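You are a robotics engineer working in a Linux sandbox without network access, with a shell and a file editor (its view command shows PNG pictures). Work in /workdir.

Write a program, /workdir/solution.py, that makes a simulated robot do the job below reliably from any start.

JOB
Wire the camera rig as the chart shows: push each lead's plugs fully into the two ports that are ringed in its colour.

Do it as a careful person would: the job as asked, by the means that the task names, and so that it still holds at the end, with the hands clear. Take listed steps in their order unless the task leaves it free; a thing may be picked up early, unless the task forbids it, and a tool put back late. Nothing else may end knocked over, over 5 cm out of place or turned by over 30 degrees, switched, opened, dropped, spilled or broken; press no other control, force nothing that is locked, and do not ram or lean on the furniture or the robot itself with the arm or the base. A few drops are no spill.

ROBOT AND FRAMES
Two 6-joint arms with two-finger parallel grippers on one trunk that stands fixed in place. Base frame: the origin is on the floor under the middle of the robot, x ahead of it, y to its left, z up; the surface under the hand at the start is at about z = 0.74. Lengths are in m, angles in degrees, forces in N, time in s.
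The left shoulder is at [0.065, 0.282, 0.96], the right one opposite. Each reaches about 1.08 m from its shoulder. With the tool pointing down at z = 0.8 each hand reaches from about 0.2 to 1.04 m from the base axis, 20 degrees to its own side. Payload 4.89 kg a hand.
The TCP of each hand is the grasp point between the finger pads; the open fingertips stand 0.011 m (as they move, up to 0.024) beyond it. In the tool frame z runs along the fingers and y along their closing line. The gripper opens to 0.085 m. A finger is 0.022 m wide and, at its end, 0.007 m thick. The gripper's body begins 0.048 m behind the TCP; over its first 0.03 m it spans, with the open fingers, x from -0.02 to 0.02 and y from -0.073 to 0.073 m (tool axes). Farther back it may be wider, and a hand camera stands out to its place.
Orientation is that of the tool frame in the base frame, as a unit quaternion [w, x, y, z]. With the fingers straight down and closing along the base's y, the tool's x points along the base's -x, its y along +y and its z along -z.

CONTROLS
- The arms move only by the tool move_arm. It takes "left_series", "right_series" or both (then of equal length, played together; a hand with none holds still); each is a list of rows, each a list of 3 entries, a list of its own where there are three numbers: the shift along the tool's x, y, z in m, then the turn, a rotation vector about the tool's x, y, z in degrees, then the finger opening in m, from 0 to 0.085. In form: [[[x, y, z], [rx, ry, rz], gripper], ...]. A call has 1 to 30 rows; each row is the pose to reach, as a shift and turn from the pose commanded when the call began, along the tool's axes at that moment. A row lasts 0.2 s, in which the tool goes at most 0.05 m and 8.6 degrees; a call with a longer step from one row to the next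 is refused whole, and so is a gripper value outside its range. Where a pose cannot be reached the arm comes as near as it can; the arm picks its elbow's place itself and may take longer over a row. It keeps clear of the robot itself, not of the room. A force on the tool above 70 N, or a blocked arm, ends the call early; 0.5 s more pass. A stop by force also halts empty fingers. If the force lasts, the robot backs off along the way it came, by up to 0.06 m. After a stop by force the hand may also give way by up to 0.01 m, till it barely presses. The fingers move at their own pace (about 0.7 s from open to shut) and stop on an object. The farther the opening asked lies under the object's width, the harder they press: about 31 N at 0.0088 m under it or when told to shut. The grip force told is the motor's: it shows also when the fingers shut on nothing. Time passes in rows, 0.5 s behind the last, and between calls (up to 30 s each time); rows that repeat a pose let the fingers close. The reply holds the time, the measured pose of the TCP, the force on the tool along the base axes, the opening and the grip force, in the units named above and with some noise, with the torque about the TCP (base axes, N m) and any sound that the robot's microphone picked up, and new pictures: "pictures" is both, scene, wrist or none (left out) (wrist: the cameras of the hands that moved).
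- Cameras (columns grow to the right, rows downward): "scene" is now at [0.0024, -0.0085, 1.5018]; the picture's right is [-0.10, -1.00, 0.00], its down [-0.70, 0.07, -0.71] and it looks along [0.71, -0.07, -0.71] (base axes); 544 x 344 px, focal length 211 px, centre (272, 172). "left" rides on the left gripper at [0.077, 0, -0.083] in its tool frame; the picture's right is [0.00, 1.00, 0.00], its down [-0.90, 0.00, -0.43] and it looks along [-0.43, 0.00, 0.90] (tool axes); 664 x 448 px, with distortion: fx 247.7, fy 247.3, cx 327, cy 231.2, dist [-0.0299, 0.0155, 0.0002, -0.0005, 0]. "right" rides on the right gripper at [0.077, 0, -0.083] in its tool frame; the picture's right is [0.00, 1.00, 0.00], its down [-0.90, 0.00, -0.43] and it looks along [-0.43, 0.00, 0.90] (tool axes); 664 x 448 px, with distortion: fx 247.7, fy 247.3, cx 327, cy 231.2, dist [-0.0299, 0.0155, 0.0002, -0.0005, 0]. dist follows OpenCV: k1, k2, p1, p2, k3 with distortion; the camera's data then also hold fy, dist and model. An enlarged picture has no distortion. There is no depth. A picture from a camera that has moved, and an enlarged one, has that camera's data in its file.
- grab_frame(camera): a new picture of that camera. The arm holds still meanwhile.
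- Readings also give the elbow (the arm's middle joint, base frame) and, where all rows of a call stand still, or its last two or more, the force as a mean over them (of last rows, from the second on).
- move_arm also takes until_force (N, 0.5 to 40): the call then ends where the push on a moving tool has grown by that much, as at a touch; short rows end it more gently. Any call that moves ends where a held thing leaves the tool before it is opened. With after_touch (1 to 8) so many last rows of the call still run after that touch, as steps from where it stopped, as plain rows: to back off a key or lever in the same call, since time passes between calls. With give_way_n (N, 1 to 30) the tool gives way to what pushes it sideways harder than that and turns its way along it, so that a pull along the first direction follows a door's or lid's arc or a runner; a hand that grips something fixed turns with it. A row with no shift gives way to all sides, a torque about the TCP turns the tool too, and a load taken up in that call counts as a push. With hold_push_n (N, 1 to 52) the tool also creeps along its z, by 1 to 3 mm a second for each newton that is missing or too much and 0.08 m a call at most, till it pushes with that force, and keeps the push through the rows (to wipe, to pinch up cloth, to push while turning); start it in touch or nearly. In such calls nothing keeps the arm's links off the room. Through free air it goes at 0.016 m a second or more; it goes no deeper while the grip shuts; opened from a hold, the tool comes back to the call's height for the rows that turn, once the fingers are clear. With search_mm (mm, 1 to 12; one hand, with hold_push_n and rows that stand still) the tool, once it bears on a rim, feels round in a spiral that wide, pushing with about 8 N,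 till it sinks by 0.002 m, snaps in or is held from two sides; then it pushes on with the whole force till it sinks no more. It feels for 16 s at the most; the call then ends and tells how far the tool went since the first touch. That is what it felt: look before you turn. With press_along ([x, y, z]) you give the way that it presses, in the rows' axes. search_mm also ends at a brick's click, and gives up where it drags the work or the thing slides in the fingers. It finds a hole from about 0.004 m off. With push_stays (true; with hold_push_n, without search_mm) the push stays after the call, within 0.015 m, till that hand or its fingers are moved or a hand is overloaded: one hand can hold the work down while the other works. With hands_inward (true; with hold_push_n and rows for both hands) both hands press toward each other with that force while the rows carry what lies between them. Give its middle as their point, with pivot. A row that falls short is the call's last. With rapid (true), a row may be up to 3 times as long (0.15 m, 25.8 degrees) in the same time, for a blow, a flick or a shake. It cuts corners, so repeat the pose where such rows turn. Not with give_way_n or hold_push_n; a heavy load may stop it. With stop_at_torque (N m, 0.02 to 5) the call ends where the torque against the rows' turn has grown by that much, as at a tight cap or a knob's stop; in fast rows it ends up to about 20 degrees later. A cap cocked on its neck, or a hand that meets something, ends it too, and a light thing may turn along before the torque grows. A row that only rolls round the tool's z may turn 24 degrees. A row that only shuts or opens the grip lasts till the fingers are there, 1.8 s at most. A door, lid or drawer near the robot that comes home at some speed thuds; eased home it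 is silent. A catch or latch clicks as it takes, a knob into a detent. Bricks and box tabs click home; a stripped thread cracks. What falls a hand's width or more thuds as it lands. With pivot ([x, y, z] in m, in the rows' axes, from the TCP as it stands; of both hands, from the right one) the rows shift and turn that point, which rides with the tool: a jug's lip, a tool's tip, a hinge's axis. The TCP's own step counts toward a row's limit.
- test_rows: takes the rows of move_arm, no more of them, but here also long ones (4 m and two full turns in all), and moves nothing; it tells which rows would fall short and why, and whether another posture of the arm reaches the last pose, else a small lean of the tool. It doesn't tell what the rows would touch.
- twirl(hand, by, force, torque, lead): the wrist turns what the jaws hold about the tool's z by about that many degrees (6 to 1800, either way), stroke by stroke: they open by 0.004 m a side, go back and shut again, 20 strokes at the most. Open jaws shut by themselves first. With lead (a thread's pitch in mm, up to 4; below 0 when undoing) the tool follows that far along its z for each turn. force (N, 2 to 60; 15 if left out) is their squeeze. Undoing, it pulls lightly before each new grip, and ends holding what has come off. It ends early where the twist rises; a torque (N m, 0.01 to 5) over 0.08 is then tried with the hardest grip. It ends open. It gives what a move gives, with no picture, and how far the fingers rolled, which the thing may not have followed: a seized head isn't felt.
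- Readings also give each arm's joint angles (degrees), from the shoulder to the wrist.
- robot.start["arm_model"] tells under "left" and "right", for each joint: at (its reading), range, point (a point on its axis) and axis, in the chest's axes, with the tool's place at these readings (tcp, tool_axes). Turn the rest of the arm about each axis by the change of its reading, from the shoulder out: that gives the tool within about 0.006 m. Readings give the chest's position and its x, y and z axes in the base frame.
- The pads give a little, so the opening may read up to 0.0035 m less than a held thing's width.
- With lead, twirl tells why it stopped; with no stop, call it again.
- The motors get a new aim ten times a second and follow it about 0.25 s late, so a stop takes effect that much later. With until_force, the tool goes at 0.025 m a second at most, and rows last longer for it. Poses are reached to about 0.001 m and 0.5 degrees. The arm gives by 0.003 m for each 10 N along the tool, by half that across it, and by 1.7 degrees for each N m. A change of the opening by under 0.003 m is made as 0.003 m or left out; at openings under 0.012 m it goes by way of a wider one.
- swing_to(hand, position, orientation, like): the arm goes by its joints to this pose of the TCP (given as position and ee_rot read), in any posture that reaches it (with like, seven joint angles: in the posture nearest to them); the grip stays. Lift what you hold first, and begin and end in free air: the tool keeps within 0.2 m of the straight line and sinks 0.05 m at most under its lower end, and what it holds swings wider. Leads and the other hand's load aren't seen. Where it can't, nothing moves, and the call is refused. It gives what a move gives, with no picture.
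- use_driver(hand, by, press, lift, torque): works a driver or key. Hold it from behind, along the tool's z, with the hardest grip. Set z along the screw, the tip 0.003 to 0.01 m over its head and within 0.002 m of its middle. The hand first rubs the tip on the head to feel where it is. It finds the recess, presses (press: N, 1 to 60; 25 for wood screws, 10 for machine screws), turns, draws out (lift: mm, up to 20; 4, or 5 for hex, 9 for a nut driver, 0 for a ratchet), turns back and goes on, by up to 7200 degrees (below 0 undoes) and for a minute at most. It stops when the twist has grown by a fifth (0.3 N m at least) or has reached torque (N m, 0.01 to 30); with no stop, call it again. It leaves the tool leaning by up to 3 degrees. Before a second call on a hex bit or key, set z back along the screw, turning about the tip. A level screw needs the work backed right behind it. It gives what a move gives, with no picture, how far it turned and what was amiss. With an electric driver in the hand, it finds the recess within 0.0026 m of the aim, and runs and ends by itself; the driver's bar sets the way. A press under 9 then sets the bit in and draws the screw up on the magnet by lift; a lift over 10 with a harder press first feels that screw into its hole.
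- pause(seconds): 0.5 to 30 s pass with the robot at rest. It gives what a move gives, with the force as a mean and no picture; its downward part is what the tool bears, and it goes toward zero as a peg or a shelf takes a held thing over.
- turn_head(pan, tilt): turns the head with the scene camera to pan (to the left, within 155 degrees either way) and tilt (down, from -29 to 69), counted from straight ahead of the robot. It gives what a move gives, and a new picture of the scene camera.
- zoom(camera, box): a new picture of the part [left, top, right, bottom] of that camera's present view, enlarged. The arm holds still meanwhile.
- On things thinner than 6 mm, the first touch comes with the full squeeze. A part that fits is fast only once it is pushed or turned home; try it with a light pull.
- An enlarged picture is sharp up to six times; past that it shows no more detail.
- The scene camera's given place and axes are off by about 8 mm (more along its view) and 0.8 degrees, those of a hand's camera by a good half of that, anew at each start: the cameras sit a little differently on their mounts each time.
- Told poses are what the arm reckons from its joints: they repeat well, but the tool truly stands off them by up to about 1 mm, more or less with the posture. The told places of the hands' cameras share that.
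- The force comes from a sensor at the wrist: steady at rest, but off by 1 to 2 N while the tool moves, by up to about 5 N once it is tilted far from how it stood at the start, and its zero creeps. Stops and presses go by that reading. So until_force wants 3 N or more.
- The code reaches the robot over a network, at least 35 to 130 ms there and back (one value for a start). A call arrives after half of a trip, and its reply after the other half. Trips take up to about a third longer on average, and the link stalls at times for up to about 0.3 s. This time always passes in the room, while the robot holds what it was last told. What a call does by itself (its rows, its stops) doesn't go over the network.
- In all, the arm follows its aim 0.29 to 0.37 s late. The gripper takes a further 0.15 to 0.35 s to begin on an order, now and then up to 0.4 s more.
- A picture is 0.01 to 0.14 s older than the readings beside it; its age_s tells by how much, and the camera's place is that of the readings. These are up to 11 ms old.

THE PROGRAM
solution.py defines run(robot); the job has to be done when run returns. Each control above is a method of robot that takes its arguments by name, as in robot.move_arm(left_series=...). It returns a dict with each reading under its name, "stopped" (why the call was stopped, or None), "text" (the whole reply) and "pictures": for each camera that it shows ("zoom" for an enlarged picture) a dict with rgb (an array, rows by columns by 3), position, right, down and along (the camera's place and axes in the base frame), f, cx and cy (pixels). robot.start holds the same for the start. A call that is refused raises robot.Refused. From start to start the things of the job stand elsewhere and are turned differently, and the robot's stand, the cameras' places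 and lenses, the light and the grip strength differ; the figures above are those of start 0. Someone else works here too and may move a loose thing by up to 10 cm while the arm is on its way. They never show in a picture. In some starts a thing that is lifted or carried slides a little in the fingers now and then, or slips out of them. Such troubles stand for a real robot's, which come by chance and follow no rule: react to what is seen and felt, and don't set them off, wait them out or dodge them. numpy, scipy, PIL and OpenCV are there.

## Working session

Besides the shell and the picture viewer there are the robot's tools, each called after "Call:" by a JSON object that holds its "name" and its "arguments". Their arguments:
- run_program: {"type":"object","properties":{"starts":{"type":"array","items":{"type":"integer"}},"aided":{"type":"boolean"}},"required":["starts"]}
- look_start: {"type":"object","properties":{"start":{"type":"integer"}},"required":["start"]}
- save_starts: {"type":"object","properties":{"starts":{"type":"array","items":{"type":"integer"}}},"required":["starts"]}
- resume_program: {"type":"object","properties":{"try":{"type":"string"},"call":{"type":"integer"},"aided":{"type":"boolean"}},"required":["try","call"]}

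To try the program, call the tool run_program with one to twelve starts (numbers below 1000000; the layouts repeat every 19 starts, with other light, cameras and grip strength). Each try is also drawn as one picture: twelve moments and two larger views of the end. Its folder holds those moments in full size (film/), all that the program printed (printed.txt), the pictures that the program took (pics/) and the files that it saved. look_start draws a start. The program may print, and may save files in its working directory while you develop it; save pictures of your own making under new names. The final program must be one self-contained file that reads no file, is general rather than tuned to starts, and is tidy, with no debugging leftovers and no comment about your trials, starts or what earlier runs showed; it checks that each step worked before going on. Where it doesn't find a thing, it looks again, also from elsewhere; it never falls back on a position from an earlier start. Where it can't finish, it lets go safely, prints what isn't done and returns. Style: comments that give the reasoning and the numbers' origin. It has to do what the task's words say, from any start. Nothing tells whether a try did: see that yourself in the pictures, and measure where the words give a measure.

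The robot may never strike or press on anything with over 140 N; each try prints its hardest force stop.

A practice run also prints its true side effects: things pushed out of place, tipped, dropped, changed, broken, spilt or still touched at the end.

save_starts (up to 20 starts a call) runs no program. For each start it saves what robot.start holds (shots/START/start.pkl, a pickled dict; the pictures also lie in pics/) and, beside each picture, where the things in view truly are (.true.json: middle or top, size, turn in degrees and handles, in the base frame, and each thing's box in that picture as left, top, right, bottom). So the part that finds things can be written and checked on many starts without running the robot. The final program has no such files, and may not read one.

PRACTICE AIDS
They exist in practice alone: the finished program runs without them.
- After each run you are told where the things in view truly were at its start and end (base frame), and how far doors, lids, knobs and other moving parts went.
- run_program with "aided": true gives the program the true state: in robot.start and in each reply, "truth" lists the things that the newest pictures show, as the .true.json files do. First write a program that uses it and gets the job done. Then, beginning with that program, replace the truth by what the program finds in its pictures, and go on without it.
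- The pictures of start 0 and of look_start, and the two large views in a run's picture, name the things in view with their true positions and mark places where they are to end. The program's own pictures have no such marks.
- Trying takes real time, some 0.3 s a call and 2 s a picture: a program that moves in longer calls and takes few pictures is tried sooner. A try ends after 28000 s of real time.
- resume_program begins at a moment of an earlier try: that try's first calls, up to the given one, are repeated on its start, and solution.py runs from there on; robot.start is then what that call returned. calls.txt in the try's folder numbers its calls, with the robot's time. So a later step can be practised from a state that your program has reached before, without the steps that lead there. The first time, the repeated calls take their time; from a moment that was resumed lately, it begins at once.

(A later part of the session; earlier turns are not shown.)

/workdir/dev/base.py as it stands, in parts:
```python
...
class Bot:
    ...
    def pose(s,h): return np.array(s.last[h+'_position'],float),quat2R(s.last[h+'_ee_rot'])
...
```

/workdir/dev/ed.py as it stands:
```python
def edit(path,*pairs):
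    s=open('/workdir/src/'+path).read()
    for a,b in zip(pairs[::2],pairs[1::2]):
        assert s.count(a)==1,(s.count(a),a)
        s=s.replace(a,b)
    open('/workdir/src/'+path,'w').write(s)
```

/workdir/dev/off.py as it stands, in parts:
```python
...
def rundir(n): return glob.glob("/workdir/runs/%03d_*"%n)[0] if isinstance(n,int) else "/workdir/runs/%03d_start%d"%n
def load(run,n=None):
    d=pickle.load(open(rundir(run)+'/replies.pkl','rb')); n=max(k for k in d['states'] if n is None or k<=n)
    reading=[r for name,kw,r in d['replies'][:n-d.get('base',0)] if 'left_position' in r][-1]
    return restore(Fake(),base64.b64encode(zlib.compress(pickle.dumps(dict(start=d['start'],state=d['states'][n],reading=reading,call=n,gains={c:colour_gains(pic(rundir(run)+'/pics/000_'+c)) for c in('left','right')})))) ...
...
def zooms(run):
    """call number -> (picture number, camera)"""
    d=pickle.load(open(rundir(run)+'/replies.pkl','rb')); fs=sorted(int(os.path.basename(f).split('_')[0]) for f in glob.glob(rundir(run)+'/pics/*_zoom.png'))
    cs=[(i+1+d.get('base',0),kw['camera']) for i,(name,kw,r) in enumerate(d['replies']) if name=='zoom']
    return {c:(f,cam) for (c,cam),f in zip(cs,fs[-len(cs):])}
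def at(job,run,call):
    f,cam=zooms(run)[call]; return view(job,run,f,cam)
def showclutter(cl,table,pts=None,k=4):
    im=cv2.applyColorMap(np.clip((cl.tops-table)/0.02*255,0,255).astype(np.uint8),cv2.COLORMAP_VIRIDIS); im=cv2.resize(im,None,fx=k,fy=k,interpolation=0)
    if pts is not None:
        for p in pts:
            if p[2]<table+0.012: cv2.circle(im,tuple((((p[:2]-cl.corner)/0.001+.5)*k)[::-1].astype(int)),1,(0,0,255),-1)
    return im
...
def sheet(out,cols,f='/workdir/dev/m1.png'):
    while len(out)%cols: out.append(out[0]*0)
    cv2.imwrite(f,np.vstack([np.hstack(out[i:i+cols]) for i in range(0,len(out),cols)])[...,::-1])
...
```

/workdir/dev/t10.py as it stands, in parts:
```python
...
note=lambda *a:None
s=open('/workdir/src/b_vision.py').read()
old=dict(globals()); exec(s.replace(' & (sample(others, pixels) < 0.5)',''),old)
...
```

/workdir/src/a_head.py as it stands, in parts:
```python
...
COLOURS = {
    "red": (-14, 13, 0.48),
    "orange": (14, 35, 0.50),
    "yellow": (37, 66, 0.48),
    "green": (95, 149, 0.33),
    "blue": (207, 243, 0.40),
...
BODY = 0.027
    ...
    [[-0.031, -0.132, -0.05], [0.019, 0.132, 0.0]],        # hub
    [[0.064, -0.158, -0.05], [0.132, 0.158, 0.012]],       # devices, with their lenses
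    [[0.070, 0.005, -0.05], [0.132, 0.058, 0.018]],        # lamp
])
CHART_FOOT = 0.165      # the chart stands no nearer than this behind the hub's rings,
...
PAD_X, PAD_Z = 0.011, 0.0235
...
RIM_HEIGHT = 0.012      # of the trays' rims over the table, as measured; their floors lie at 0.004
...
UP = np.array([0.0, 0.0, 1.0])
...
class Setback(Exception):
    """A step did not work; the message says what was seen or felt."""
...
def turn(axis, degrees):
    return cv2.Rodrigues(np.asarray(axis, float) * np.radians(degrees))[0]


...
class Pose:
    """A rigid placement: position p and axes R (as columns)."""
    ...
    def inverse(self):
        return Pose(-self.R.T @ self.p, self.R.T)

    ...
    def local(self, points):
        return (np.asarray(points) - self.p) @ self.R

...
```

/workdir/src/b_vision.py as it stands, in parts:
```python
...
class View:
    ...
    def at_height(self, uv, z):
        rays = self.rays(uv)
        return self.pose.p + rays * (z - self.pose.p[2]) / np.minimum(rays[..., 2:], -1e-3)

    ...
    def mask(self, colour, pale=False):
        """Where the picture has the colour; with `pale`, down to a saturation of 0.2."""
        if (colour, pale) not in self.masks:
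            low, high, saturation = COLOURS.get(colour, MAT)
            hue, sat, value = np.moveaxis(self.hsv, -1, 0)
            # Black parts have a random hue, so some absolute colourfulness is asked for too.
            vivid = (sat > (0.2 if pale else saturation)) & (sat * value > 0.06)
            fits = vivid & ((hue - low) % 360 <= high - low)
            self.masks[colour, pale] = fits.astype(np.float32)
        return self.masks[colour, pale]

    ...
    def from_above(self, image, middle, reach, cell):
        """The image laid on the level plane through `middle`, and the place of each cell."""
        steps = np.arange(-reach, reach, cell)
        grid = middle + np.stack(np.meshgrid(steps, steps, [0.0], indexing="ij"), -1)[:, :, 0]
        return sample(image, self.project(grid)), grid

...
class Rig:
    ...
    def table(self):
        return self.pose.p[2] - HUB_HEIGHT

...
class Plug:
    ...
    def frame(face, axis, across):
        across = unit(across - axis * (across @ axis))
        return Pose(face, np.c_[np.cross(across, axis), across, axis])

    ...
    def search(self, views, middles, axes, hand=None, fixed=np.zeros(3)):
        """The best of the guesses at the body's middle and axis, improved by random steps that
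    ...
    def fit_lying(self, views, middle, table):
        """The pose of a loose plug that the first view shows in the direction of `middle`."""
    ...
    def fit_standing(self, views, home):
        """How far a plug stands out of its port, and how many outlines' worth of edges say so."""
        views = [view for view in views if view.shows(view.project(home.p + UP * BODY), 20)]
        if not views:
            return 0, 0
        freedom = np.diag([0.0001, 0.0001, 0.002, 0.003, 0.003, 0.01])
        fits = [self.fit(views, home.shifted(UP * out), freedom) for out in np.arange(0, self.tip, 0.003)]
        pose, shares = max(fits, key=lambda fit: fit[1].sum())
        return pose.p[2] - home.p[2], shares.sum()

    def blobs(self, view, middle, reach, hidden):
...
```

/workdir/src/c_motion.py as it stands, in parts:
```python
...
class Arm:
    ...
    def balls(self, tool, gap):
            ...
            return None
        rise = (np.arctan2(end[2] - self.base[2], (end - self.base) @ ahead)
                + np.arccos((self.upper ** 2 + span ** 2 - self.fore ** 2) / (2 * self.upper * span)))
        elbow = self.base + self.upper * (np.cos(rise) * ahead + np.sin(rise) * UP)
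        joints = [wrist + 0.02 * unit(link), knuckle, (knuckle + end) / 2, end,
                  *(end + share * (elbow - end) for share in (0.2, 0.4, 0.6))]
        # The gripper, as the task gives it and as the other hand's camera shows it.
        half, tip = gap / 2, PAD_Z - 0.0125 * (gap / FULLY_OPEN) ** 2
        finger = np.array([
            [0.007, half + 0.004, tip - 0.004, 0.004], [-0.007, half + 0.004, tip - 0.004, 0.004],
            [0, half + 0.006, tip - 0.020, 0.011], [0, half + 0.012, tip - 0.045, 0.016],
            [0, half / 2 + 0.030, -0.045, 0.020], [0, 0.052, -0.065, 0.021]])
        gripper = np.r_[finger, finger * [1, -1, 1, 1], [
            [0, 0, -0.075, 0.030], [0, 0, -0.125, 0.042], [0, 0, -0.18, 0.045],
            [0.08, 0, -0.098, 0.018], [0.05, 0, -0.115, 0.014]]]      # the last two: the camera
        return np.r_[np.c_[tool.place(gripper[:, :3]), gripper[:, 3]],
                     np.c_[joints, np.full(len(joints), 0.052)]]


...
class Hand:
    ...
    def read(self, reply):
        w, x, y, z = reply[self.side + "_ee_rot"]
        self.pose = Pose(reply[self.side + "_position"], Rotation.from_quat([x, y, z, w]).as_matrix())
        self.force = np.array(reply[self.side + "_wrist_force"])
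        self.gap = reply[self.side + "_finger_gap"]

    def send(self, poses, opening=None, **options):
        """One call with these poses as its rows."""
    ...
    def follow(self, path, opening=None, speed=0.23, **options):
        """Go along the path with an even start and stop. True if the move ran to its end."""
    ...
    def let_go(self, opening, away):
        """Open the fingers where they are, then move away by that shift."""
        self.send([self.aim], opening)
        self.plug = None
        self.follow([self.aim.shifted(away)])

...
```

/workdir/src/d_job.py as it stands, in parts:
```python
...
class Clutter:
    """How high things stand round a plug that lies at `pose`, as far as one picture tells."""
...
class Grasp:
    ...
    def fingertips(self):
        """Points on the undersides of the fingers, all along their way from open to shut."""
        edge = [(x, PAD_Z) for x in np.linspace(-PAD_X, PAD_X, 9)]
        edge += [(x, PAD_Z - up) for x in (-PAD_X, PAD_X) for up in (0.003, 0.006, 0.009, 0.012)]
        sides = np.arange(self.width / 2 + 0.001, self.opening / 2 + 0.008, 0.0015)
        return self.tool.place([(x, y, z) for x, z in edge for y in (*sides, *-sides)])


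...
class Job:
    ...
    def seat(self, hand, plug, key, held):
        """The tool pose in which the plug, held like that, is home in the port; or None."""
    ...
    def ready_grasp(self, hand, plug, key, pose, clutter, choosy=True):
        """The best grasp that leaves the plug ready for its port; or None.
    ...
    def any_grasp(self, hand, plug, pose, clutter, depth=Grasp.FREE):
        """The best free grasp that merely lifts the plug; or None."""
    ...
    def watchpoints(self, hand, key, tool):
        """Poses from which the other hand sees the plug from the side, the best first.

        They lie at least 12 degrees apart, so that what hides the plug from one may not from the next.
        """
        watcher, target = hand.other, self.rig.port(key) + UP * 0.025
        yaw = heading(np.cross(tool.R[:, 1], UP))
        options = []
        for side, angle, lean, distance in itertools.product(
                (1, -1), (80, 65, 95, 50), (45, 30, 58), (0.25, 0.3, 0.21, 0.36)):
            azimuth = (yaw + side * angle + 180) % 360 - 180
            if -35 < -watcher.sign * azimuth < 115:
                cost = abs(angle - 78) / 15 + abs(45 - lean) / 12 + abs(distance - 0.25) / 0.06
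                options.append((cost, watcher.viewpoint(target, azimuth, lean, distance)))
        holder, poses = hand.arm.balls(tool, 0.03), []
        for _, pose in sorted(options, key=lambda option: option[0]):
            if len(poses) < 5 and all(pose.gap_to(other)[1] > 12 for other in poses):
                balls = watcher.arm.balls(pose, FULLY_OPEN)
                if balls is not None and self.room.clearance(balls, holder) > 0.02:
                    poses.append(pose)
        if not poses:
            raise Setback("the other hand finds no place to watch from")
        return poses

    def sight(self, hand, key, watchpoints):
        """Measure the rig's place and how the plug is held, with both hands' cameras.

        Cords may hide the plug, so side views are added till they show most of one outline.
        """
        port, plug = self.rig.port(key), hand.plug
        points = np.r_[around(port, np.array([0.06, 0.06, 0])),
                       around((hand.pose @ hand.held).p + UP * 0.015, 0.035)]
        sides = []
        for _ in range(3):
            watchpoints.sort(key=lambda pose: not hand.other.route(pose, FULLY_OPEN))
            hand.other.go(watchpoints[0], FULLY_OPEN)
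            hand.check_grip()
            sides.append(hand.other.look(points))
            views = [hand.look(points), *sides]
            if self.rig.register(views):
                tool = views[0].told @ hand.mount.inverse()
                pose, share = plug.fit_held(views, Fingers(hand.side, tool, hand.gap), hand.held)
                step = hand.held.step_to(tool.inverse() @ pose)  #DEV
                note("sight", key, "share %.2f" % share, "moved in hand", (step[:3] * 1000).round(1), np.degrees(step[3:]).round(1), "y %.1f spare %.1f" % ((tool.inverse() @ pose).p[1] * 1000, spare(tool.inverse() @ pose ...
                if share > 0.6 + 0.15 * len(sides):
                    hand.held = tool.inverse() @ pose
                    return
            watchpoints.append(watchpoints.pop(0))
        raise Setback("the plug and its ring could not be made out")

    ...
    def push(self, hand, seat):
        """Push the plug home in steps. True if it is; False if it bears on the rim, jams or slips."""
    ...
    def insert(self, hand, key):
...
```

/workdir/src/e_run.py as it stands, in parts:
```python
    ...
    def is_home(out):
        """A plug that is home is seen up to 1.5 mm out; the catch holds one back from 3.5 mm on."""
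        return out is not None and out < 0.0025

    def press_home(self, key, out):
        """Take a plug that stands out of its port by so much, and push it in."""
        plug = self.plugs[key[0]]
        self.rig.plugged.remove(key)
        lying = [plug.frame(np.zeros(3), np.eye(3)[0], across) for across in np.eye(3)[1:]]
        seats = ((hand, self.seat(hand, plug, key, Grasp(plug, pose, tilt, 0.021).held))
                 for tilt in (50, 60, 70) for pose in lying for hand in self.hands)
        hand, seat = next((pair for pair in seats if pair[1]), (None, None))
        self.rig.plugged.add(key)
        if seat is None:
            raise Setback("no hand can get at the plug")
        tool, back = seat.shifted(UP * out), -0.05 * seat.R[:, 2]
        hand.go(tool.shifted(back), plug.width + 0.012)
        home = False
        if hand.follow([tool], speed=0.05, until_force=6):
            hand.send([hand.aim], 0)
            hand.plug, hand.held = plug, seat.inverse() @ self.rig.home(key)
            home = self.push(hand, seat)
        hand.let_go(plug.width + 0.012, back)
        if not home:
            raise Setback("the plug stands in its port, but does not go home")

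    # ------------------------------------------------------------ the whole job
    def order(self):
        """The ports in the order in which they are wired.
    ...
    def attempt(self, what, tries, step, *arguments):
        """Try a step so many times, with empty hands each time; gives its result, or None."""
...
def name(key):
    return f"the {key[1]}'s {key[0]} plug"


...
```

View /workdir/dev/m1.png

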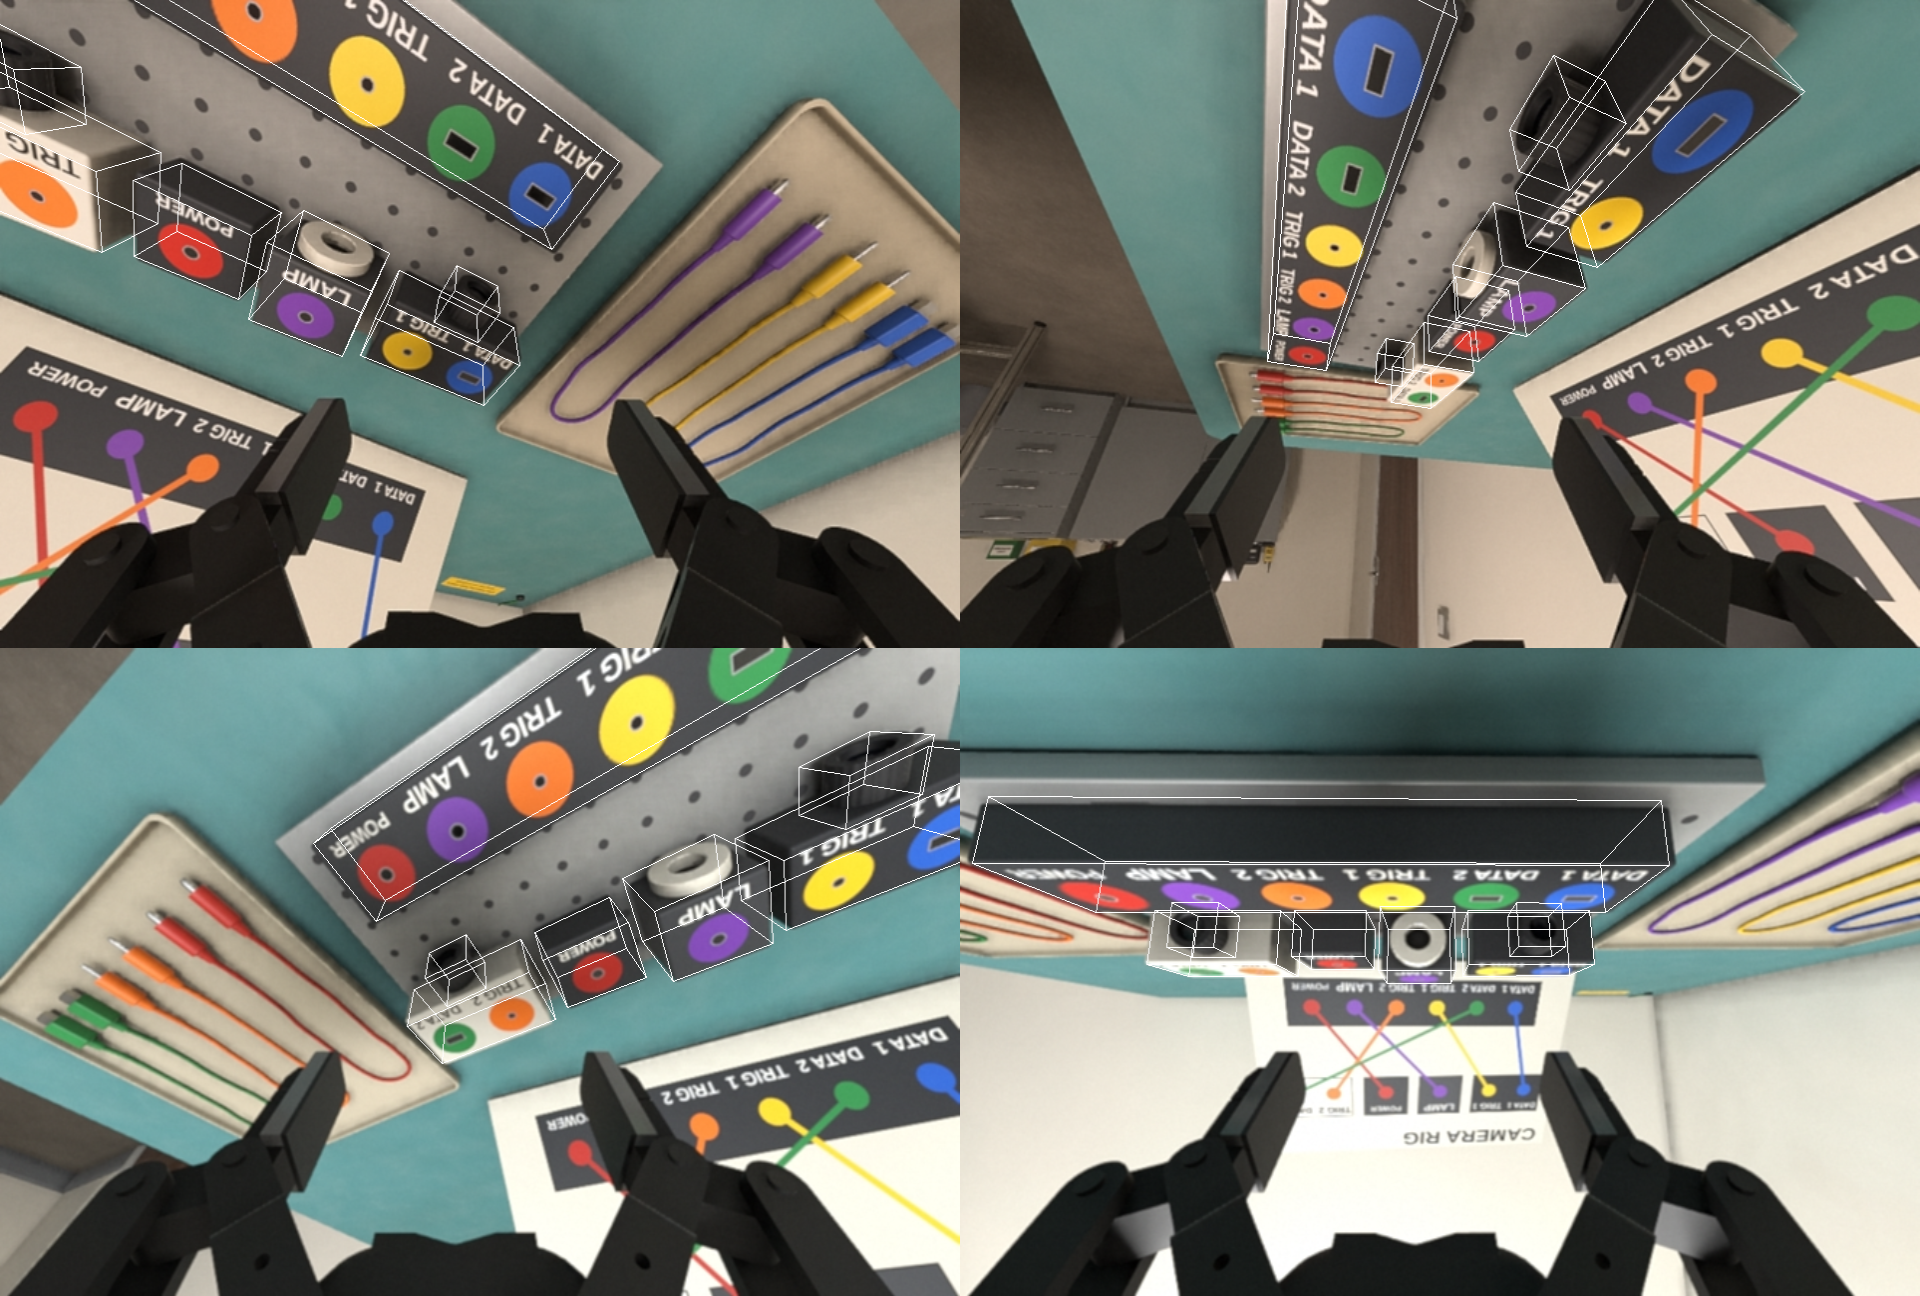

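```bash
cd /workdir; cat > /tmp/e1.py <<'E'
import sys; sys.path.insert(0,'/workdir/dev')
from ed import edit
edit('a_head.py',
'''    [[0.064, -0.158, -0.05], [0.132, 0.158, 0.012]],       # devices, with their lenses
    [[0.070, 0.005, -0.05], [0.132, 0.058, 0.018]],        # lamp
''','''    [[0.084, -0.158, -0.05], [0.132, 0.158, 0.012]],       # devices
    [[0.076, 0.005, -0.05], [0.132, 0.058, 0.018]],        # lamp
    [[0.064, 0.098, -0.05], [0.132, 0.130, 0.008]],        # lenses
    [[0.064, -0.130, -0.05], [0.132, -0.098, 0.008]],
''')
edit('c_motion.py',
'''        finger = np.array([
            [0.007, half + 0.004, tip - 0.004, 0.004], [-0.007, half + 0.004, tip - 0.004, 0.004],
            [0, half + 0.006, tip - 0.020, 0.011], [0, half + 0.012, tip - 0.045, 0.016],
            [0, half / 2 + 0.030, -0.045, 0.020], [0, 0.052, -0.065, 0.021]])
''','''        pad = [[edge * (PAD_X - size), half + size, tip - up, size]
               for edge in (-1, 1) for up, size in ((0.004, 0.004), (0.015, 0.005), (0.027, 0.0065))]
        finger = np.array([*pad, [0, half + 0.012, tip - 0.045, 0.016],
                           [0, half / 2 + 0.030, -0.045, 0.020], [0, 0.052, -0.065, 0.021]])
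''')
edit('b_vision.py',
'''        return pose.p[2] - home.p[2], shares.sum()
''','''        # Blur swells a plug: one that is home is seen 0.4 mm out, a flat one 0.9 mm.
        return pose.p[2] - home.p[2] - (0.0009 if self.flat else 0.0004), shares.sum()
''')
edit('d_job.py',
'''(1, -1), (80, 65, 95, 50), (45, 30, 58)''','''(1, -1), (68, 82, 96, 54), (45, 30, 58)''',
'''                cost = abs(angle - 78) / 15''','''                cost = abs(angle - 70) / 15''',
'''        They lie at least 12 degrees apart, so that what hides the plug from one may not from the next.
''','''        At 70 degrees from the holding hand's view, the plugs beside it no longer hide it. The poses
        lie at least 12 degrees apart, so that a cord that hides it from one may not from the next.
''',
'''share > 0.6 + 0.15 * len(sides)''','''share > 0.68 + 0.06 * len(sides)''')
edit('e_run.py',
'''        """A plug that is home is seen up to 1.5 mm out; the catch holds one back from 3.5 mm on."""
        return out is not None and out < 0.0025
''','''        """How far a plug stands out is seen to 0.7 mm."""
        return out is not None and out < 0.0009
''',
'''        home = False
        if hand.follow([tool], speed=0.05, until_force=6):
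            hand.send([hand.aim], 0)
            hand.plug, hand.held = plug, seat.inverse() @ self.rig.home(key)
            home = self.push(hand, seat)
        hand.let_go(plug.width + 0.012, back)
        if not home:
            raise Setback("the plug stands in its port, but does not go home")
''','''        reached = hand.follow([tool], speed=0.05, until_force=6)
        if reached:
            hand.send([hand.aim], 0)
            hand.plug, hand.held = plug, seat.inverse() @ self.rig.home(key)
            self.push(hand, seat)           # past its catch a plug does not snap, so sight decides
        hand.let_go(plug.width + 0.012, back)
        if not reached:
            raise Setback("the fingers met something on their way to the plug")
''',
'''        for _ in range(3):
            # A port that fails is left for a while, since a plug may lie under another lead.
            for row, tries in itertools.product(self.order(), (4, 2)):
                for key in row:
                    if key not in self.done:
                        self.attempt(name(key), tries, self.wire, key)
            outs = self.attempt("the last look", 2, self.inspect, self.rig.plugged)
            if outs:
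                self.done = {key for key, out in outs.items() if self.is_home(out)}
            if len(self.done) == len(self.rig.ports):
                break
''','''        wanted = []
        for row in self.order():
            wanted += row
            # A port that fails is left for a while, since a plug may lie under another lead.
            for tries in (4, 3, 2, 2):
                for key in wanted:
                    if key not in self.done:
                        self.attempt(name(key), tries, self.wire, key)
                # A cord that is caught can draw a plug out again, so all of them are looked at.
                outs = self.attempt("the check", 2, self.inspect, self.rig.plugged)
                if outs:
                    self.done = {key for key, out in outs.items() if self.is_home(out)}
                if self.done.issuperset(wanted):
                    break
''')
E
python3 /tmp/e1.py
cat > dev/drops.py <<'E'
exec(open('/workdir/dev/off.py').read())
import re
note=lambda *a:None
CASES=[]
for d in sorted(glob.glob('/workdir/runs/%s_*'%sys.argv[1])):
    R=(int(d.split('/')[-1][:3]),int(d.split('start')[-1])); last=None; seen=[]
    for l in open(d+'/log.txt'):
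        m=re.search(r"#(\d+) lying2? (\w+) (left |right )?mid \[(.*?)\] rig \[(.*?)\] tail (\S+) pitch (\S+) roll (\S+) share (\S+)",l)
        if m and float(m[9])>0.5: last=m; side=(m[3] or side).strip()
        s=re.search(r"#(\d+) SETBACK the (\w+)'s (\w+) plug (.*)",l)
        if s and 'slipped' not in l:
            if last is None or last[2]!=s[3]: 
                if (s[3],s[4]) not in seen: seen.append((s[3],s[4])); print(R,s[1],s[2],s[3],s[4])
                continue
            mid=np.array(last[4].split(),float); tag=(last[2],tuple((mid*60).round()),s[4][:20])
            if tag in seen: continue
            seen.append(tag)
            job=load(R,int(s[1])); plug=job.plugs[last[2]]; t,p=np.radians([float(last[6]),float(last[7])])
            axis=np.array([-np.cos(t)*np.cos(p),-np.sin(t)*np.cos(p),np.sin(p)]); pose=plug.frame(mid+axis*BODY/2,axis,np.cross(UP,axis))@Pose(R=turn(UP,float(last[8])))
            class C: depth=staticmethod(lambda p:0)
            gs=[job.any_grasp(h,plug,pose,C) for h in job.hands]
            print(R,s[1],s[2],last[2],side,(job.rig.pose.local(mid)*1000).round(),'tail',last[6],'pitch',last[7],'|',s[4][:32],'|',[g and (g.tilt,round(g.back*1000)) for g in gs],len(job.rig.plugged))
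E
python3 dev/drops.py 014
```

```text
(14, 19) 97 device yellow left [ -4. 181. -28.] tail 38 pitch -17 | the fingers shut to 0 mm, which  | [(40, 14), (20, 18)] 1
(14, 19) 106 device yellow left [ -2. 181. -29.] tail 34 pitch -14 | the fingers met something over t | [(40, 16), (-20, 20)] 1
(14, 19) 293 device yellow left [ -3. 181. -29.] tail 35 pitch -14 | the fingers shut to 0 mm, which  | [(40, 14), (-20, 18)] 5
(14, 19) 428 hub orange right [  -7. -132.    6.] tail -20 pitch 0 | the hand has no clear way | [(0, 14), (0, 14)] 7
(14, 19) 542 hub red right [  75.  -89. -106.] tail -86 pitch -1 | the plug lies where the hand can | [None, None] 7
(14, 19) 548 hub red right [  73.  -90. -100.] tail -89 pitch -7 | the plug lies where the hand can | [None, None] 7
(14, 19) 617 hub purple right [ -9. -44.   7.] tail 8 pitch -4 | the hand has no clear way | [(0, 14), (0, 14)] 8
(14, 19) 639 hub red right [ 66. -99. -86.] tail -101 pitch -24 | the plug lies where the hand can | [None, None] 8
(14, 19) 645 hub red right [  65. -103.  -83.] tail -100 pitch -19 | the plug lies where the hand can | [None, None] 8
(14, 19) 723 hub purple right [ 59. -42. -17.] tail 47 pitch -28 | the plug lies where the hand can | [(0, 14), (0, 14)] 9
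(14, 19) 732 hub purple left [ 56. -43. -11.] tail 49 pitch -28 | the plug lies where the hand can | [(0, 14), (0, 14)] 9
(14, 22) 169 device orange right [ -14. -190.  -30.] tail -32 pitch -15 | the fingers met something over t | [(0, 14), (0, 14)] 4
(14, 22) 178 device orange right [ -14. -190.  -29.] tail -32 pitch -15 | the fingers met something over t | [(0, 14), (0, 14)] 4
(14, 22) 453 hub red right [  -6. -227.  -29.] tail 31 pitch -9 | the plug and its ring could not  | [(-40, 14), (0, 14)] 9
(14, 22) 499 hub orange right [ -77. -100.  -34.] tail -112 pitch 0 | there is no free place to lay th | [(0, 16), (0, 16)] 10
(14, 22) 589 device orange right [ -80. -100.  -33.] tail -114 pitch 0 | there is no free place to lay th | [(0, 14), (0, 14)] 10
(14, 24) 44 device purple left [ 41. 113. -19.] tail 63 pitch -13 | the plug lies where the hand can | [None, None] 0
(14, 24) 65 device yellow left [ 51. 151. -15.] tail 61 pitch 29 | the plug lies where the hand can | [(-20, 14), (-40, 14)] 0
(14, 24) 275 device green right [ 109. -124.   20.] tail -141 pitch -4 | the plug does not lie as it was  | [(-20, 18), (-20, 18)] 3
(14, 24) 296 device green right [  93. -138.   34.] tail -135 pitch -16 | the plug does not lie as it was  | [(-20, 14), (0, 14)] 3
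(14, 24) 301 device green right [  83. -148.   45.] tail -134 pitch -19 | the plug does not lie as it was  | [(-20, 14), (0, 14)] 3
(14, 24) 311 hub green right [ 101. -131.   26.] tail -121 pitch -21 | the plug does not lie as it was  | [(0, 14), (0, 14)] 3
(14, 24) 446 hub red right [122.  -8.  19.] tail -41 pitch -28 | the plug lies where the hand can | [None, None] 4
(14, 24) 464 hub green right [  66. -137.  -16.] tail -31 pitch 1 | the plug lies where the hand can | [None, None] 4
(14, 24) 556 device purple left [ 41. 116. -18.] tail 174 pitch -41 | the plug does not lie as it was  | [(-40, 16), (-40, 16)] 5
(14, 24) 643 hub red right [122.  -8.  20.] tail -40 pitch -28 | the plug lies where the hand can | [None, None] 6
(14, 24) 706 hub yellow left [-42. 243. -31.] tail -51 pitch 2 | the plug and its ring could not  | [(0, 14), None] 6
(14, 24) 764 device purple left [ 72. 153.   1.] tail -36 pitch 24 | the plug lies where the hand can | [None, None] 7
(14, 24) 767 device purple left [ 69. 155.   4.] tail -36 pitch 26 | the plug lies where the hand can | [(0, 6), None] 7
(14, 24) 771 device purple left [ 78. 144. -21.] tail 138 pitch -47 | the plug lies where the hand can | [None, None] 7
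(14, 24) 779 device yellow left [ 41. -32. -18.] tail 121 pitch -22 | the plug lies where the hand can | [None, None] 7
(14, 24) 820 device purple left [ 85. 139. -31.] tail -62 pitch 41 | the plug lies where the hand can | [None, None] 7
(14, 25) 372 hub blue left [ 11. 340. -28.] tail -35 pitch -0 | the hand was stopped on its way | [(0, 14), None] 7
(14, 25) 399 hub blue left [  4. 184. -29.] tail -12 pitch -5 | the fingers met something over t | [(-20, 10), (-20, 10)] 7
(14, 25) 447 hub orange right [100. -60.  -9.] tail 5 pitch 20 | the plug lies where the hand can | [None, None] 8
(14, 25) 467 hub orange right [ 84. -64. -10.] tail 24 pitch -8 | the plug lies where the hand can | [None, None] 8
(14, 25) 549 hub red right [117.  -9.  20.] tail -52 pitch -41 | the plug lies where the hand can | [None, None] 9
(14, 25) 577 hub blue left [ 45. 175. -19.] tail -28 pitch -42 | the fingers shut to 14 mm, which | [(0, 14), (0, 14)] 9
(14, 25) 587 hub blue left [ 47. 176. -21.] tail -33 pitch -31 | the fingers met something over t | [(0, 16), (0, 16)] 9
(14, 28) 74 device yellow left [ 41. 146. -18.] tail 79 pitch 4 | the plug lies where the hand can | [(0, 14), (-20, 14)] 1
(14, 28) 121 device red right [ 62. -23. -23.] tail 12 pitch 19 | the plug lies where the hand can | [(-20, 10), (-20, 10)] 2
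(14, 28) 123 device red right [ 61. -21. -25.] tail -10 pitch 5 | the plug lies where the hand can | [(-20, 12), (-20, 12)] 2
(14, 28) 485 hub red right [ 68. -57.  -7.] tail -14 pitch 35 | the plug lies where the hand can | [None, None] 9
(14, 28) 495 hub red right [ 49. -70.  -1.] tail -118 pitch -33 | the plug lies where the hand can | [None, (-20, 14)] 9
(14, 28) 507 hub yellow left [25. 77. 16.] tail -49 pitch 8 | the plug lies where the hand can | [(0, 24), None] 9
(14, 28) 515 hub red right [ 75. -59. -12.] tail -120 pitch -39 | the plug lies where the hand can | [None, None] 9
(14, 28) 654 hub red right [ 51. -66.  -5.] tail 61 pitch 38 | the plug lies where the hand can | [None, (-40, 14)] 9
(14, 30) 470 hub orange right [ 22. -43.   5.] tail -37 pitch 0 | the fingers met something over t | [(0, 14), (0, 14)] 9
(14, 30) 488 hub orange right [ 13. -52.   6.] tail -27 pitch -0 | the hand has no clear way | [(0, 14), (0, 14)] 9
(14, 30) 552 hub orange right [ 58. -57. -45.] tail -9 pitch 35 | the plug lies where the hand can | [None, None] 11
(14, 30) 566 hub orange right [ 35. -39. -66.] tail -0 pitch 52 | the plug lies where the hand can | [None, None] 11
(14, 30) 655 hub orange right [  89. -108.   22.] tail 23 pitch 41 | the plug lies where the hand can | [None, None] 11
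(14, 30) 661 hub orange right [ 60. -58. -43.] tail -4 pitch 47 | the plug lies where the hand can | [None, None] 11
(14, 37) 45 device purple left [ 38.  75. -12.] tail 50 pitch -33 | the hand has no clear way | [None, None] 0
(14, 37) 369 hub blue left [ -9. 318. -30.] tail -23 pitch -3 | the fingers shut to 19 mm, which | [(0, 14), None] 6
(14, 37) 380 hub blue left [ -8. 318. -29.] tail -23 pitch -4 | the fingers shut to 19 mm, which | [(0, 14), None] 6
(14, 37) 430 hub blue left [ 1. 96. 15.] tail 22 pitch -2 | the plug lies where the hand can | [None, None] 6
(14, 37) 468 hub yellow left [18. 26. 22.] tail 61 pitch -50 | the hand has no clear way | [(0, 14), (0, 14)] 6
(14, 37) 624 hub purple left [ 55.  60. -12.] tail -3 pitch 15 | the plug lies where the hand can | [(-20, 14), (-40, 14)] 8
(14, 37) 698 hub blue left [ 40.  74. -31.] tail 46 pitch 32 | the plug lies where the hand can | [None, None] 9
(14, 37) 729 hub yellow left [ 43.  35. -11.] tail 39 pitch -32 | the hand has no clear way | [(40, 20), None] 8
(14, 37) 801 device blue the plug stands in its port, but does not go home
(14, 37) 842 hub green right [ 52. 137. -57.] tail 18 pitch -19 | the plug lies where the hand can | [None, None] 7
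(14, 37) 854 hub green right [ 47. 131. -49.] tail 19 pitch -16 | the plug lies where the hand can | [None, None] 7
(14, 37) 860 hub green right [ 26. 104. -10.] tail 27 pitch 3 | the plug lies where the hand can | [None, None] 7
(14, 37) 872 hub blue left [ 26. 107.   6.] tail 112 pitch -38 | the hand has no clear way | [(-20, 14), None] 7
(14, 37) 899 hub yellow left [ 44.  32. -14.] tail 35 pitch -30 | the plug lies where the hand can | [(0, 16), (0, 16)] 7
(14, 37) 910 hub purple left [ 55.  58. -13.] tail 57 pitch -29 | the hand has no clear way | [None, None] 7
(14, 37) 927 hub green right [ 36. 117. -29.] tail 21 pitch -13 | the plug lies where the hand can | [None, None] 7
(14, 37) 940 hub blue left [ 34.  74. -21.] tail 43 pitch 34 | the plug lies where the hand can | [None, None] 7
(14, 37) 1028 hub blue left [ 38.  86. -17.] tail 96 pitch -32 | the plug lies where the hand can | [None, None] 7
(14, 37) 1035 hub blue left [ 34.  75. -10.] tail 18 pitch 57 | the hand has no clear way | [(-40, 14), None] 7
(14, 37) 1074 hub green right [ 33. 110. -25.] tail 17 pitch -22 | the plug lies where the hand can | [(20, 24), None] 7
(14, 37) 1086 hub blue left [ 27. 106.   5.] tail 112 pitch -38 | the plug does not lie as it was  | [(-20, 14), (20, 16)] 7
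```

```bash
cd /workdir; cat > /tmp/v1.py <<'E'
exec(open('/workdir/dev/off.py').read())
import re
out=[]
for R,c in (((14,19),97),((14,19),106),((14,22),169),((14,25),399),((14,37),369),((14,25),577),((14,22),499),((14,30),470)):
    job=load(R,c); z=zooms(R); cs=[k for k in z if k<=c][-2:]
    for k in cs:
        v=at(job,R,k); im=cv2.resize((v.rgb*255).astype(np.uint8),(480,324))
        cv2.putText(im,'%d #%d'%(R[1],k),(5,25),0,0.7,(255,255,255),2); out.append(im)
    L=[l.rstrip()[:150] for l in open(rundir(R)+'/log.txt') if re.match(r"\s*\S+ #(\d+)",l) and cs[0]<=int(re.match(r"\s*\S+ #(\d+)",l)[1])<=c and 'call' not in l]
    print(R,*L,sep='\n')
sheet(out,4)
E
python3 /tmp/v1.py
```

```text
(14, 19)
 125.5 #88 lying yellow left mid [0.7507 0.1451 0.7567] rig [ -5. 185.] tail 25 pitch 4 roll 1 share 0.96
 125.5 #88 any grasp (0, 14, np.float64(0.0)) least depth 0.00
 127.8 #90 lying2 yellow mid [0.7523 0.1417 0.7523] rig [ -4. 181.] tail 38 pitch -17 roll 0 share 0.99
 127.8 #90 ready grasp tilt 50 back 22.0 spare 7.1 depth 0.02
 133.2 #93 descent short 2.5 miss [-0.5  0.1  2.5] z 12.7 [ 0.7 -0.7  1.2]
 139.2 #97 SETBACK the device's yellow plug the fingers shut to 0 mm, which is not the plug's size
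(14, 19)
 141.6 #100 lying yellow left mid [0.7522 0.1441 0.7556] rig [ -4. 184.] tail 33 pitch -13 roll 0 share 0.99
 141.6 #100 ready grasp tilt 50 back 20.0 spare 5.1 depth 0.00
 144.6 #102 lying2 yellow mid [0.7542 0.141  0.7512] rig [ -2. 181.] tail 34 pitch -14 roll 0 share 1.00
 144.6 #102 ready grasp tilt 50 back 22.0 spare 7.1 depth 0.25
 149.2 #105 descent short 4.0 miss [0.1 0.5 4. ] z 12.8 [-0.4  0.   0.9]
 150.5 #106 SETBACK the device's yellow plug the fingers met something over the plug
(14, 22)
 225.8 #163 lying orange right mid [ 0.7408 -0.1901  0.7523] rig [ -15. -192.] tail -33 pitch -17 roll 1 share 0.96
 225.8 #163 ready grasp tilt 50 back 20.0 spare 5.1 depth 0.00
 229.0 #165 lying2 orange mid [ 0.7417 -0.1883  0.7501] rig [ -14. -190.] tail -32 pitch -15 roll 0 share 0.95
 229.0 #165 ready grasp tilt 50 back 20.0 spare 5.1 depth 0.00
 233.4 #168 descent short 5.5 miss [0.9 0.3 5.5] z 13.3 [-1.5  0.   0.7]
 234.7 #169 SETBACK the device's orange plug the fingers met something over the plug
(14, 25)
 527.8 #393 lying blue left mid [0.6039 0.2856 0.7533] rig [  3. 186.] tail -12 pitch -4 roll 86 share 0.77
 527.8 #393 ready grasp tilt 40 back 21.0 spare 5.1 depth 0.00
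 530.3 #395 lying2 blue mid [0.6044 0.2832 0.7505] rig [  4. 184.] tail -12 pitch -5 roll 85 share 0.76
 530.3 #395 any grasp (-40, 10, np.float64(0.91)) least depth 0.00
 530.3 #395 spot mid [0.5626 0.42   0.7491] rig [-40. 320.] tail -33 pitch -0 roll 0 15
 536.5 #398 descent short 7.7 miss [ 0.1 -0.3  7.7] z 13.3 [0.4 0.5 1.1]
 537.7 #399 SETBACK the hub's blue plug the fingers met something over the plug
(14, 37)
 499.9 #361 lying blue left mid [0.7611 0.3749 0.7517] rig [ -9. 318.] tail -24 pitch -12 roll 67 share 0.82
 499.9 #361 ready grasp tilt 50 back 20.0 spare 4.9 depth 0.00
 502.7 #363 lying2 blue mid [0.7613 0.3749 0.7517] rig [ -9. 318.] tail -23 pitch -3 roll 1 share 0.87
 502.7 #363 ready grasp tilt 45 back 20.0 spare 4.4 depth 0.00
 506.3 #365 descent short -0.1 miss [-0.1  0.4 -0.1] z 6.3 [-0.4 -0.1  1.8]
 515.6 #369 SETBACK the hub's blue plug the fingers shut to 19 mm, which is not the plug's size
(14, 25)
 747.7 #569 lying blue left mid [0.643  0.2765 0.7652] rig [ 43. 178.] tail -38 pitch 0 roll 11 share 0.91
 747.7 #569 any grasp (0, 14, np.float64(0.0)) least depth 0.00
 750.4 #571 lying2 blue mid [0.6453 0.2736 0.7607] rig [ 45. 175.] tail -28 pitch -42 roll 35 share 0.81
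 750.4 #571 ready grasp tilt 50 back 20.0 spare 4.9 depth 0.00
 753.9 #573 descent short -3.1 miss [-0.2 -0.3 -3.1] z 18.2 [-0.5  0.7 -0.6]
 759.4 #577 SETBACK the hub's blue plug the fingers shut to 14 mm, which is not the plug's size
(14, 22)
 673.9 #497 lying orange right mid [ 0.6788 -0.0996  0.7474] rig [ -77. -101.] tail -112 pitch -0 roll 0 share 0.97
 673.9 #497 any grasp (-40, 4, np.float64(1.22)) least depth 1.01
 677.4 #499 lying2 orange mid [ 0.6784 -0.0986  0.7464] rig [ -77. -100.] tail -112 pitch 0 roll 0 share 0.95
 677.4 #499 any grasp (-40, 4, np.float64(0.71)) least depth 0.71
 677.4 #499 SETBACK the hub's orange plug there is no free place to lay the plug
(14, 30)
 640.4 #464 lying orange right mid [ 0.7179 -0.0987  0.7863] rig [ 22. -44.] tail -19 pitch 14 roll 1 share 0.89
 640.4 #464 any grasp (0, 14, np.float64(0.0)) least depth 0.00
 643.2 #466 lying2 orange mid [ 0.7178 -0.0978  0.7861] rig [ 22. -43.] tail -37 pitch 0 roll 1 share 0.89
 643.2 #466 ready grasp tilt 45 back 21.0 spare 5.4 depth 0.00
 647.9 #469 descent short 10.4 miss [-2.9  2.2 10.4] z 51.7 [ 0.4 -3.9  2.9]
 649.2 #470 SETBACK the hub's orange plug the fingers met something over the plug
```

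View /workdir/dev/m1.png

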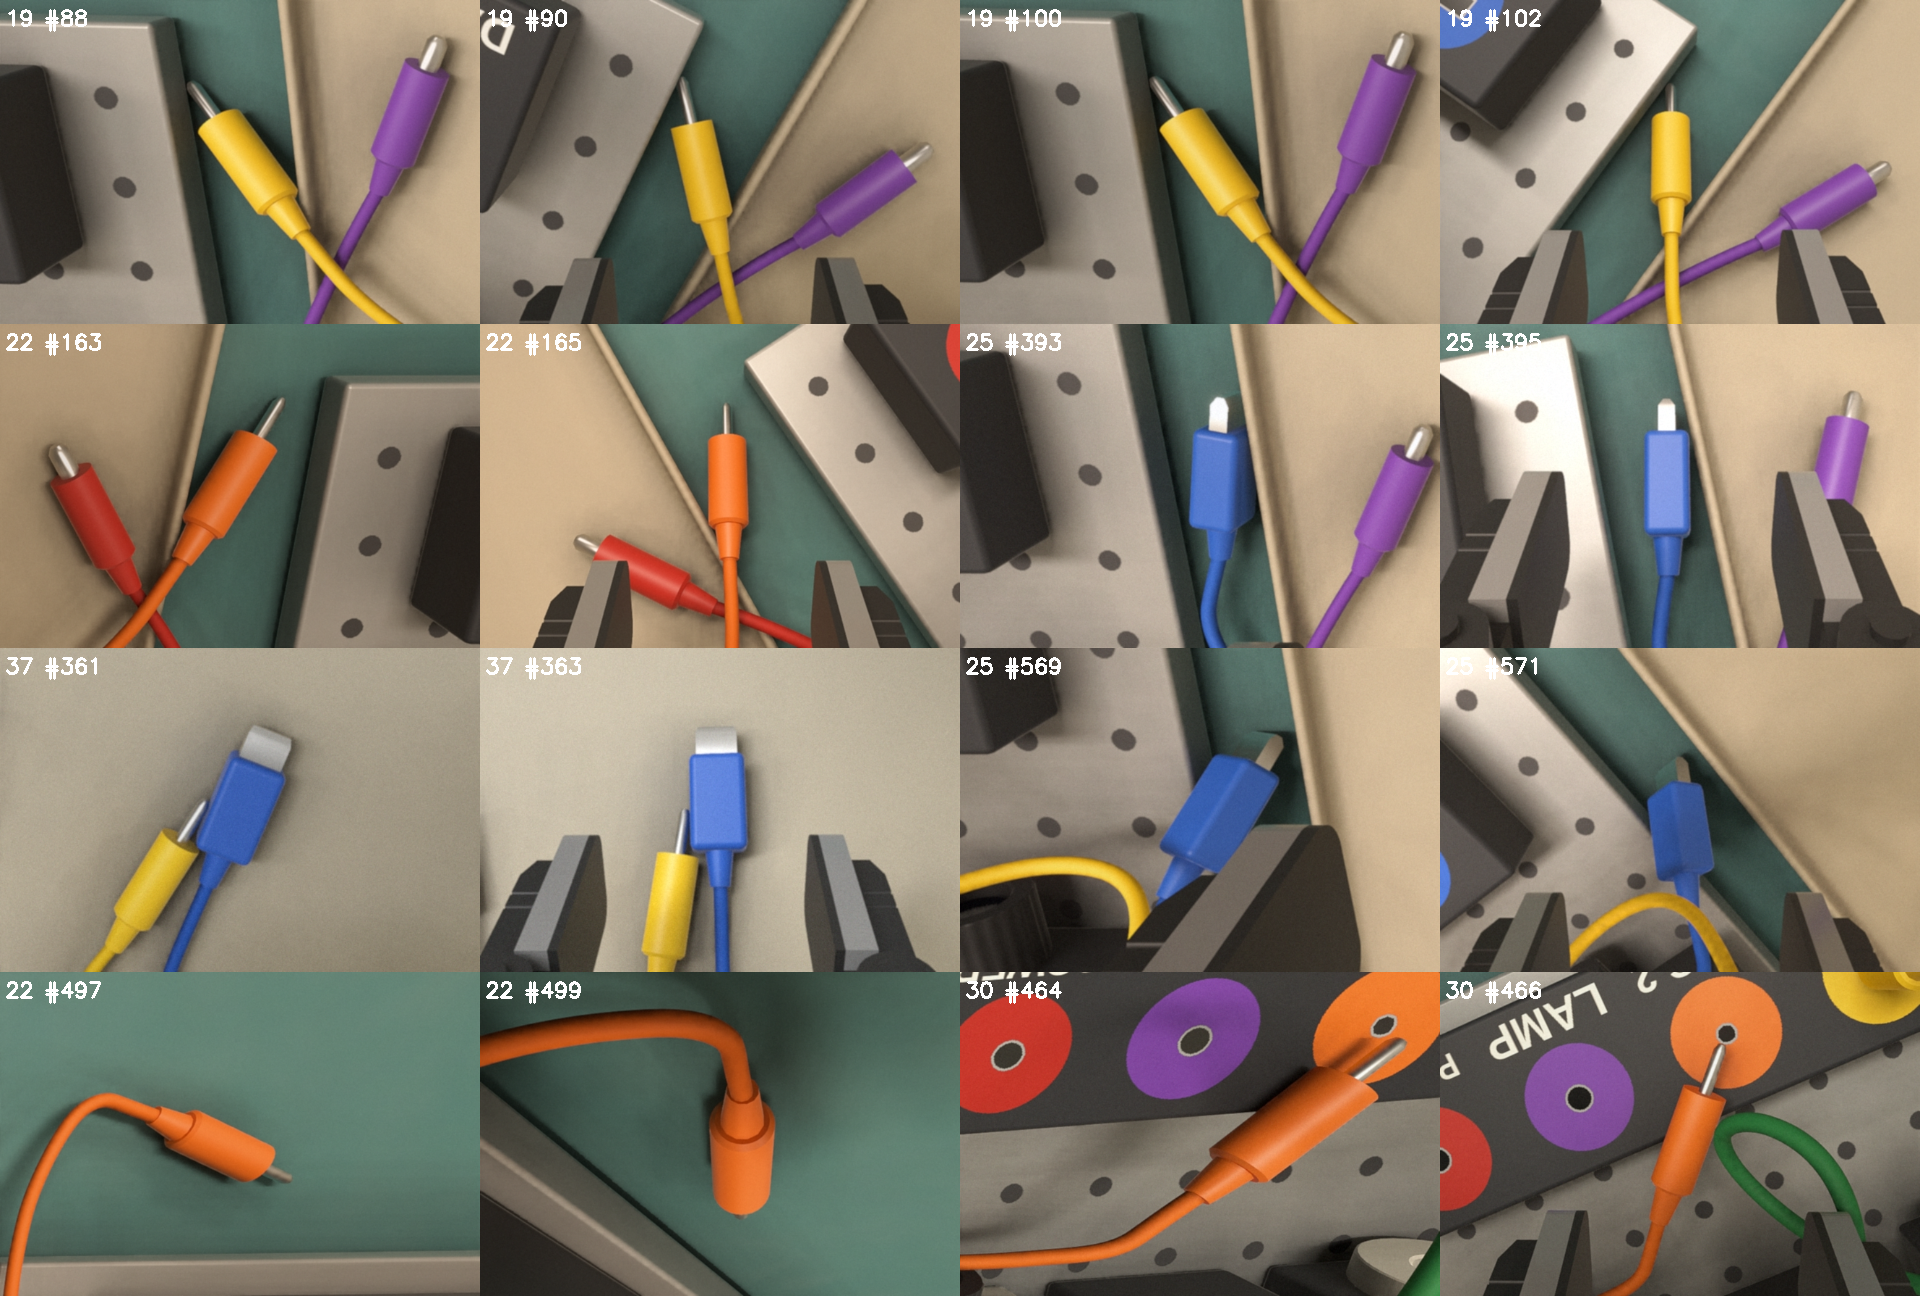

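```bash
cd /workdir; cat > /tmp/e1.py <<'E'
import sys; sys.path.insert(0,'/workdir/dev')
from ed import edit
edit('b_vision.py',
'''            # Black parts have a random hue, so some absolute colourfulness is asked for too.
            vivid = (sat > (0.2 if pale else saturation)) & (sat * value > 0.06)
''','''            # Black parts have a random hue, so some absolute colourfulness is asked for too; less of
            # the mat, which is dull in a shadow.
            vivid = (sat > (0.2 if pale else saturation)) & (sat * value > (0.06 if colour in COLOURS else 0.025))
''')
E
python3 /tmp/e1.py
cat > /tmp/v1.py <<'E'
exec(open('/workdir/dev/off.py').read())
out=[]
for R,c,col in (((14,19),90,'yellow'),((14,22),165,'orange'),((14,25),395,'blue'),((14,22),499,'orange'),((19,1018),201,'green'),((14,37),363,'blue')):
    job=load(R,c); z=zooms(R); cs=[k for k in z if k<=c][-2:]; vs=[at(job,R,k) for k in cs]; plug=job.plugs[col]
    pose,sh=plug.fit_lying(vs,vs[0].at_height(vs[0].centre,0.75),job.rig.table())
    cl=Clutter(vs[0],plug,pose,job.rig.table(),0.05); h=job.hands[vs[0].camera=='right']
    g=job.ready_grasp(h,plug,(col,'hub'),pose,cl) or job.any_grasp(h,plug,pose,cl,np.inf)
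    top=vs[0].from_above(vs[0].rgb,np.r_[pose.p[:2],job.rig.table()+RIM_HEIGHT],0.05,0.001/3)[0]
    out+=[cv2.resize((top*255).astype(np.uint8),(300,300)),showclutter(cl,job.rig.table(),g.fingertips(),3)[:300,:300,::-1]]
sheet(out,6)
E
python3 /tmp/v1.py
```

```text
   0.0 #85 any grasp (40, 14, np.float64(2.93)) least depth 2.93
   0.0 #160 any grasp (40, 14, np.float64(2.93)) least depth 2.93
   0.0 #378 any grasp (40, 14, np.float64(2.93)) least depth 2.93
   0.0 #499 any grasp (40, 14, np.float64(2.93)) least depth 2.93
   0.0 #181 any grasp (0, 14, np.float64(0.0)) least depth 0.00
   0.0 #343 ready grasp tilt 45 back 19.0 spare 3.4 depth 0.00
```

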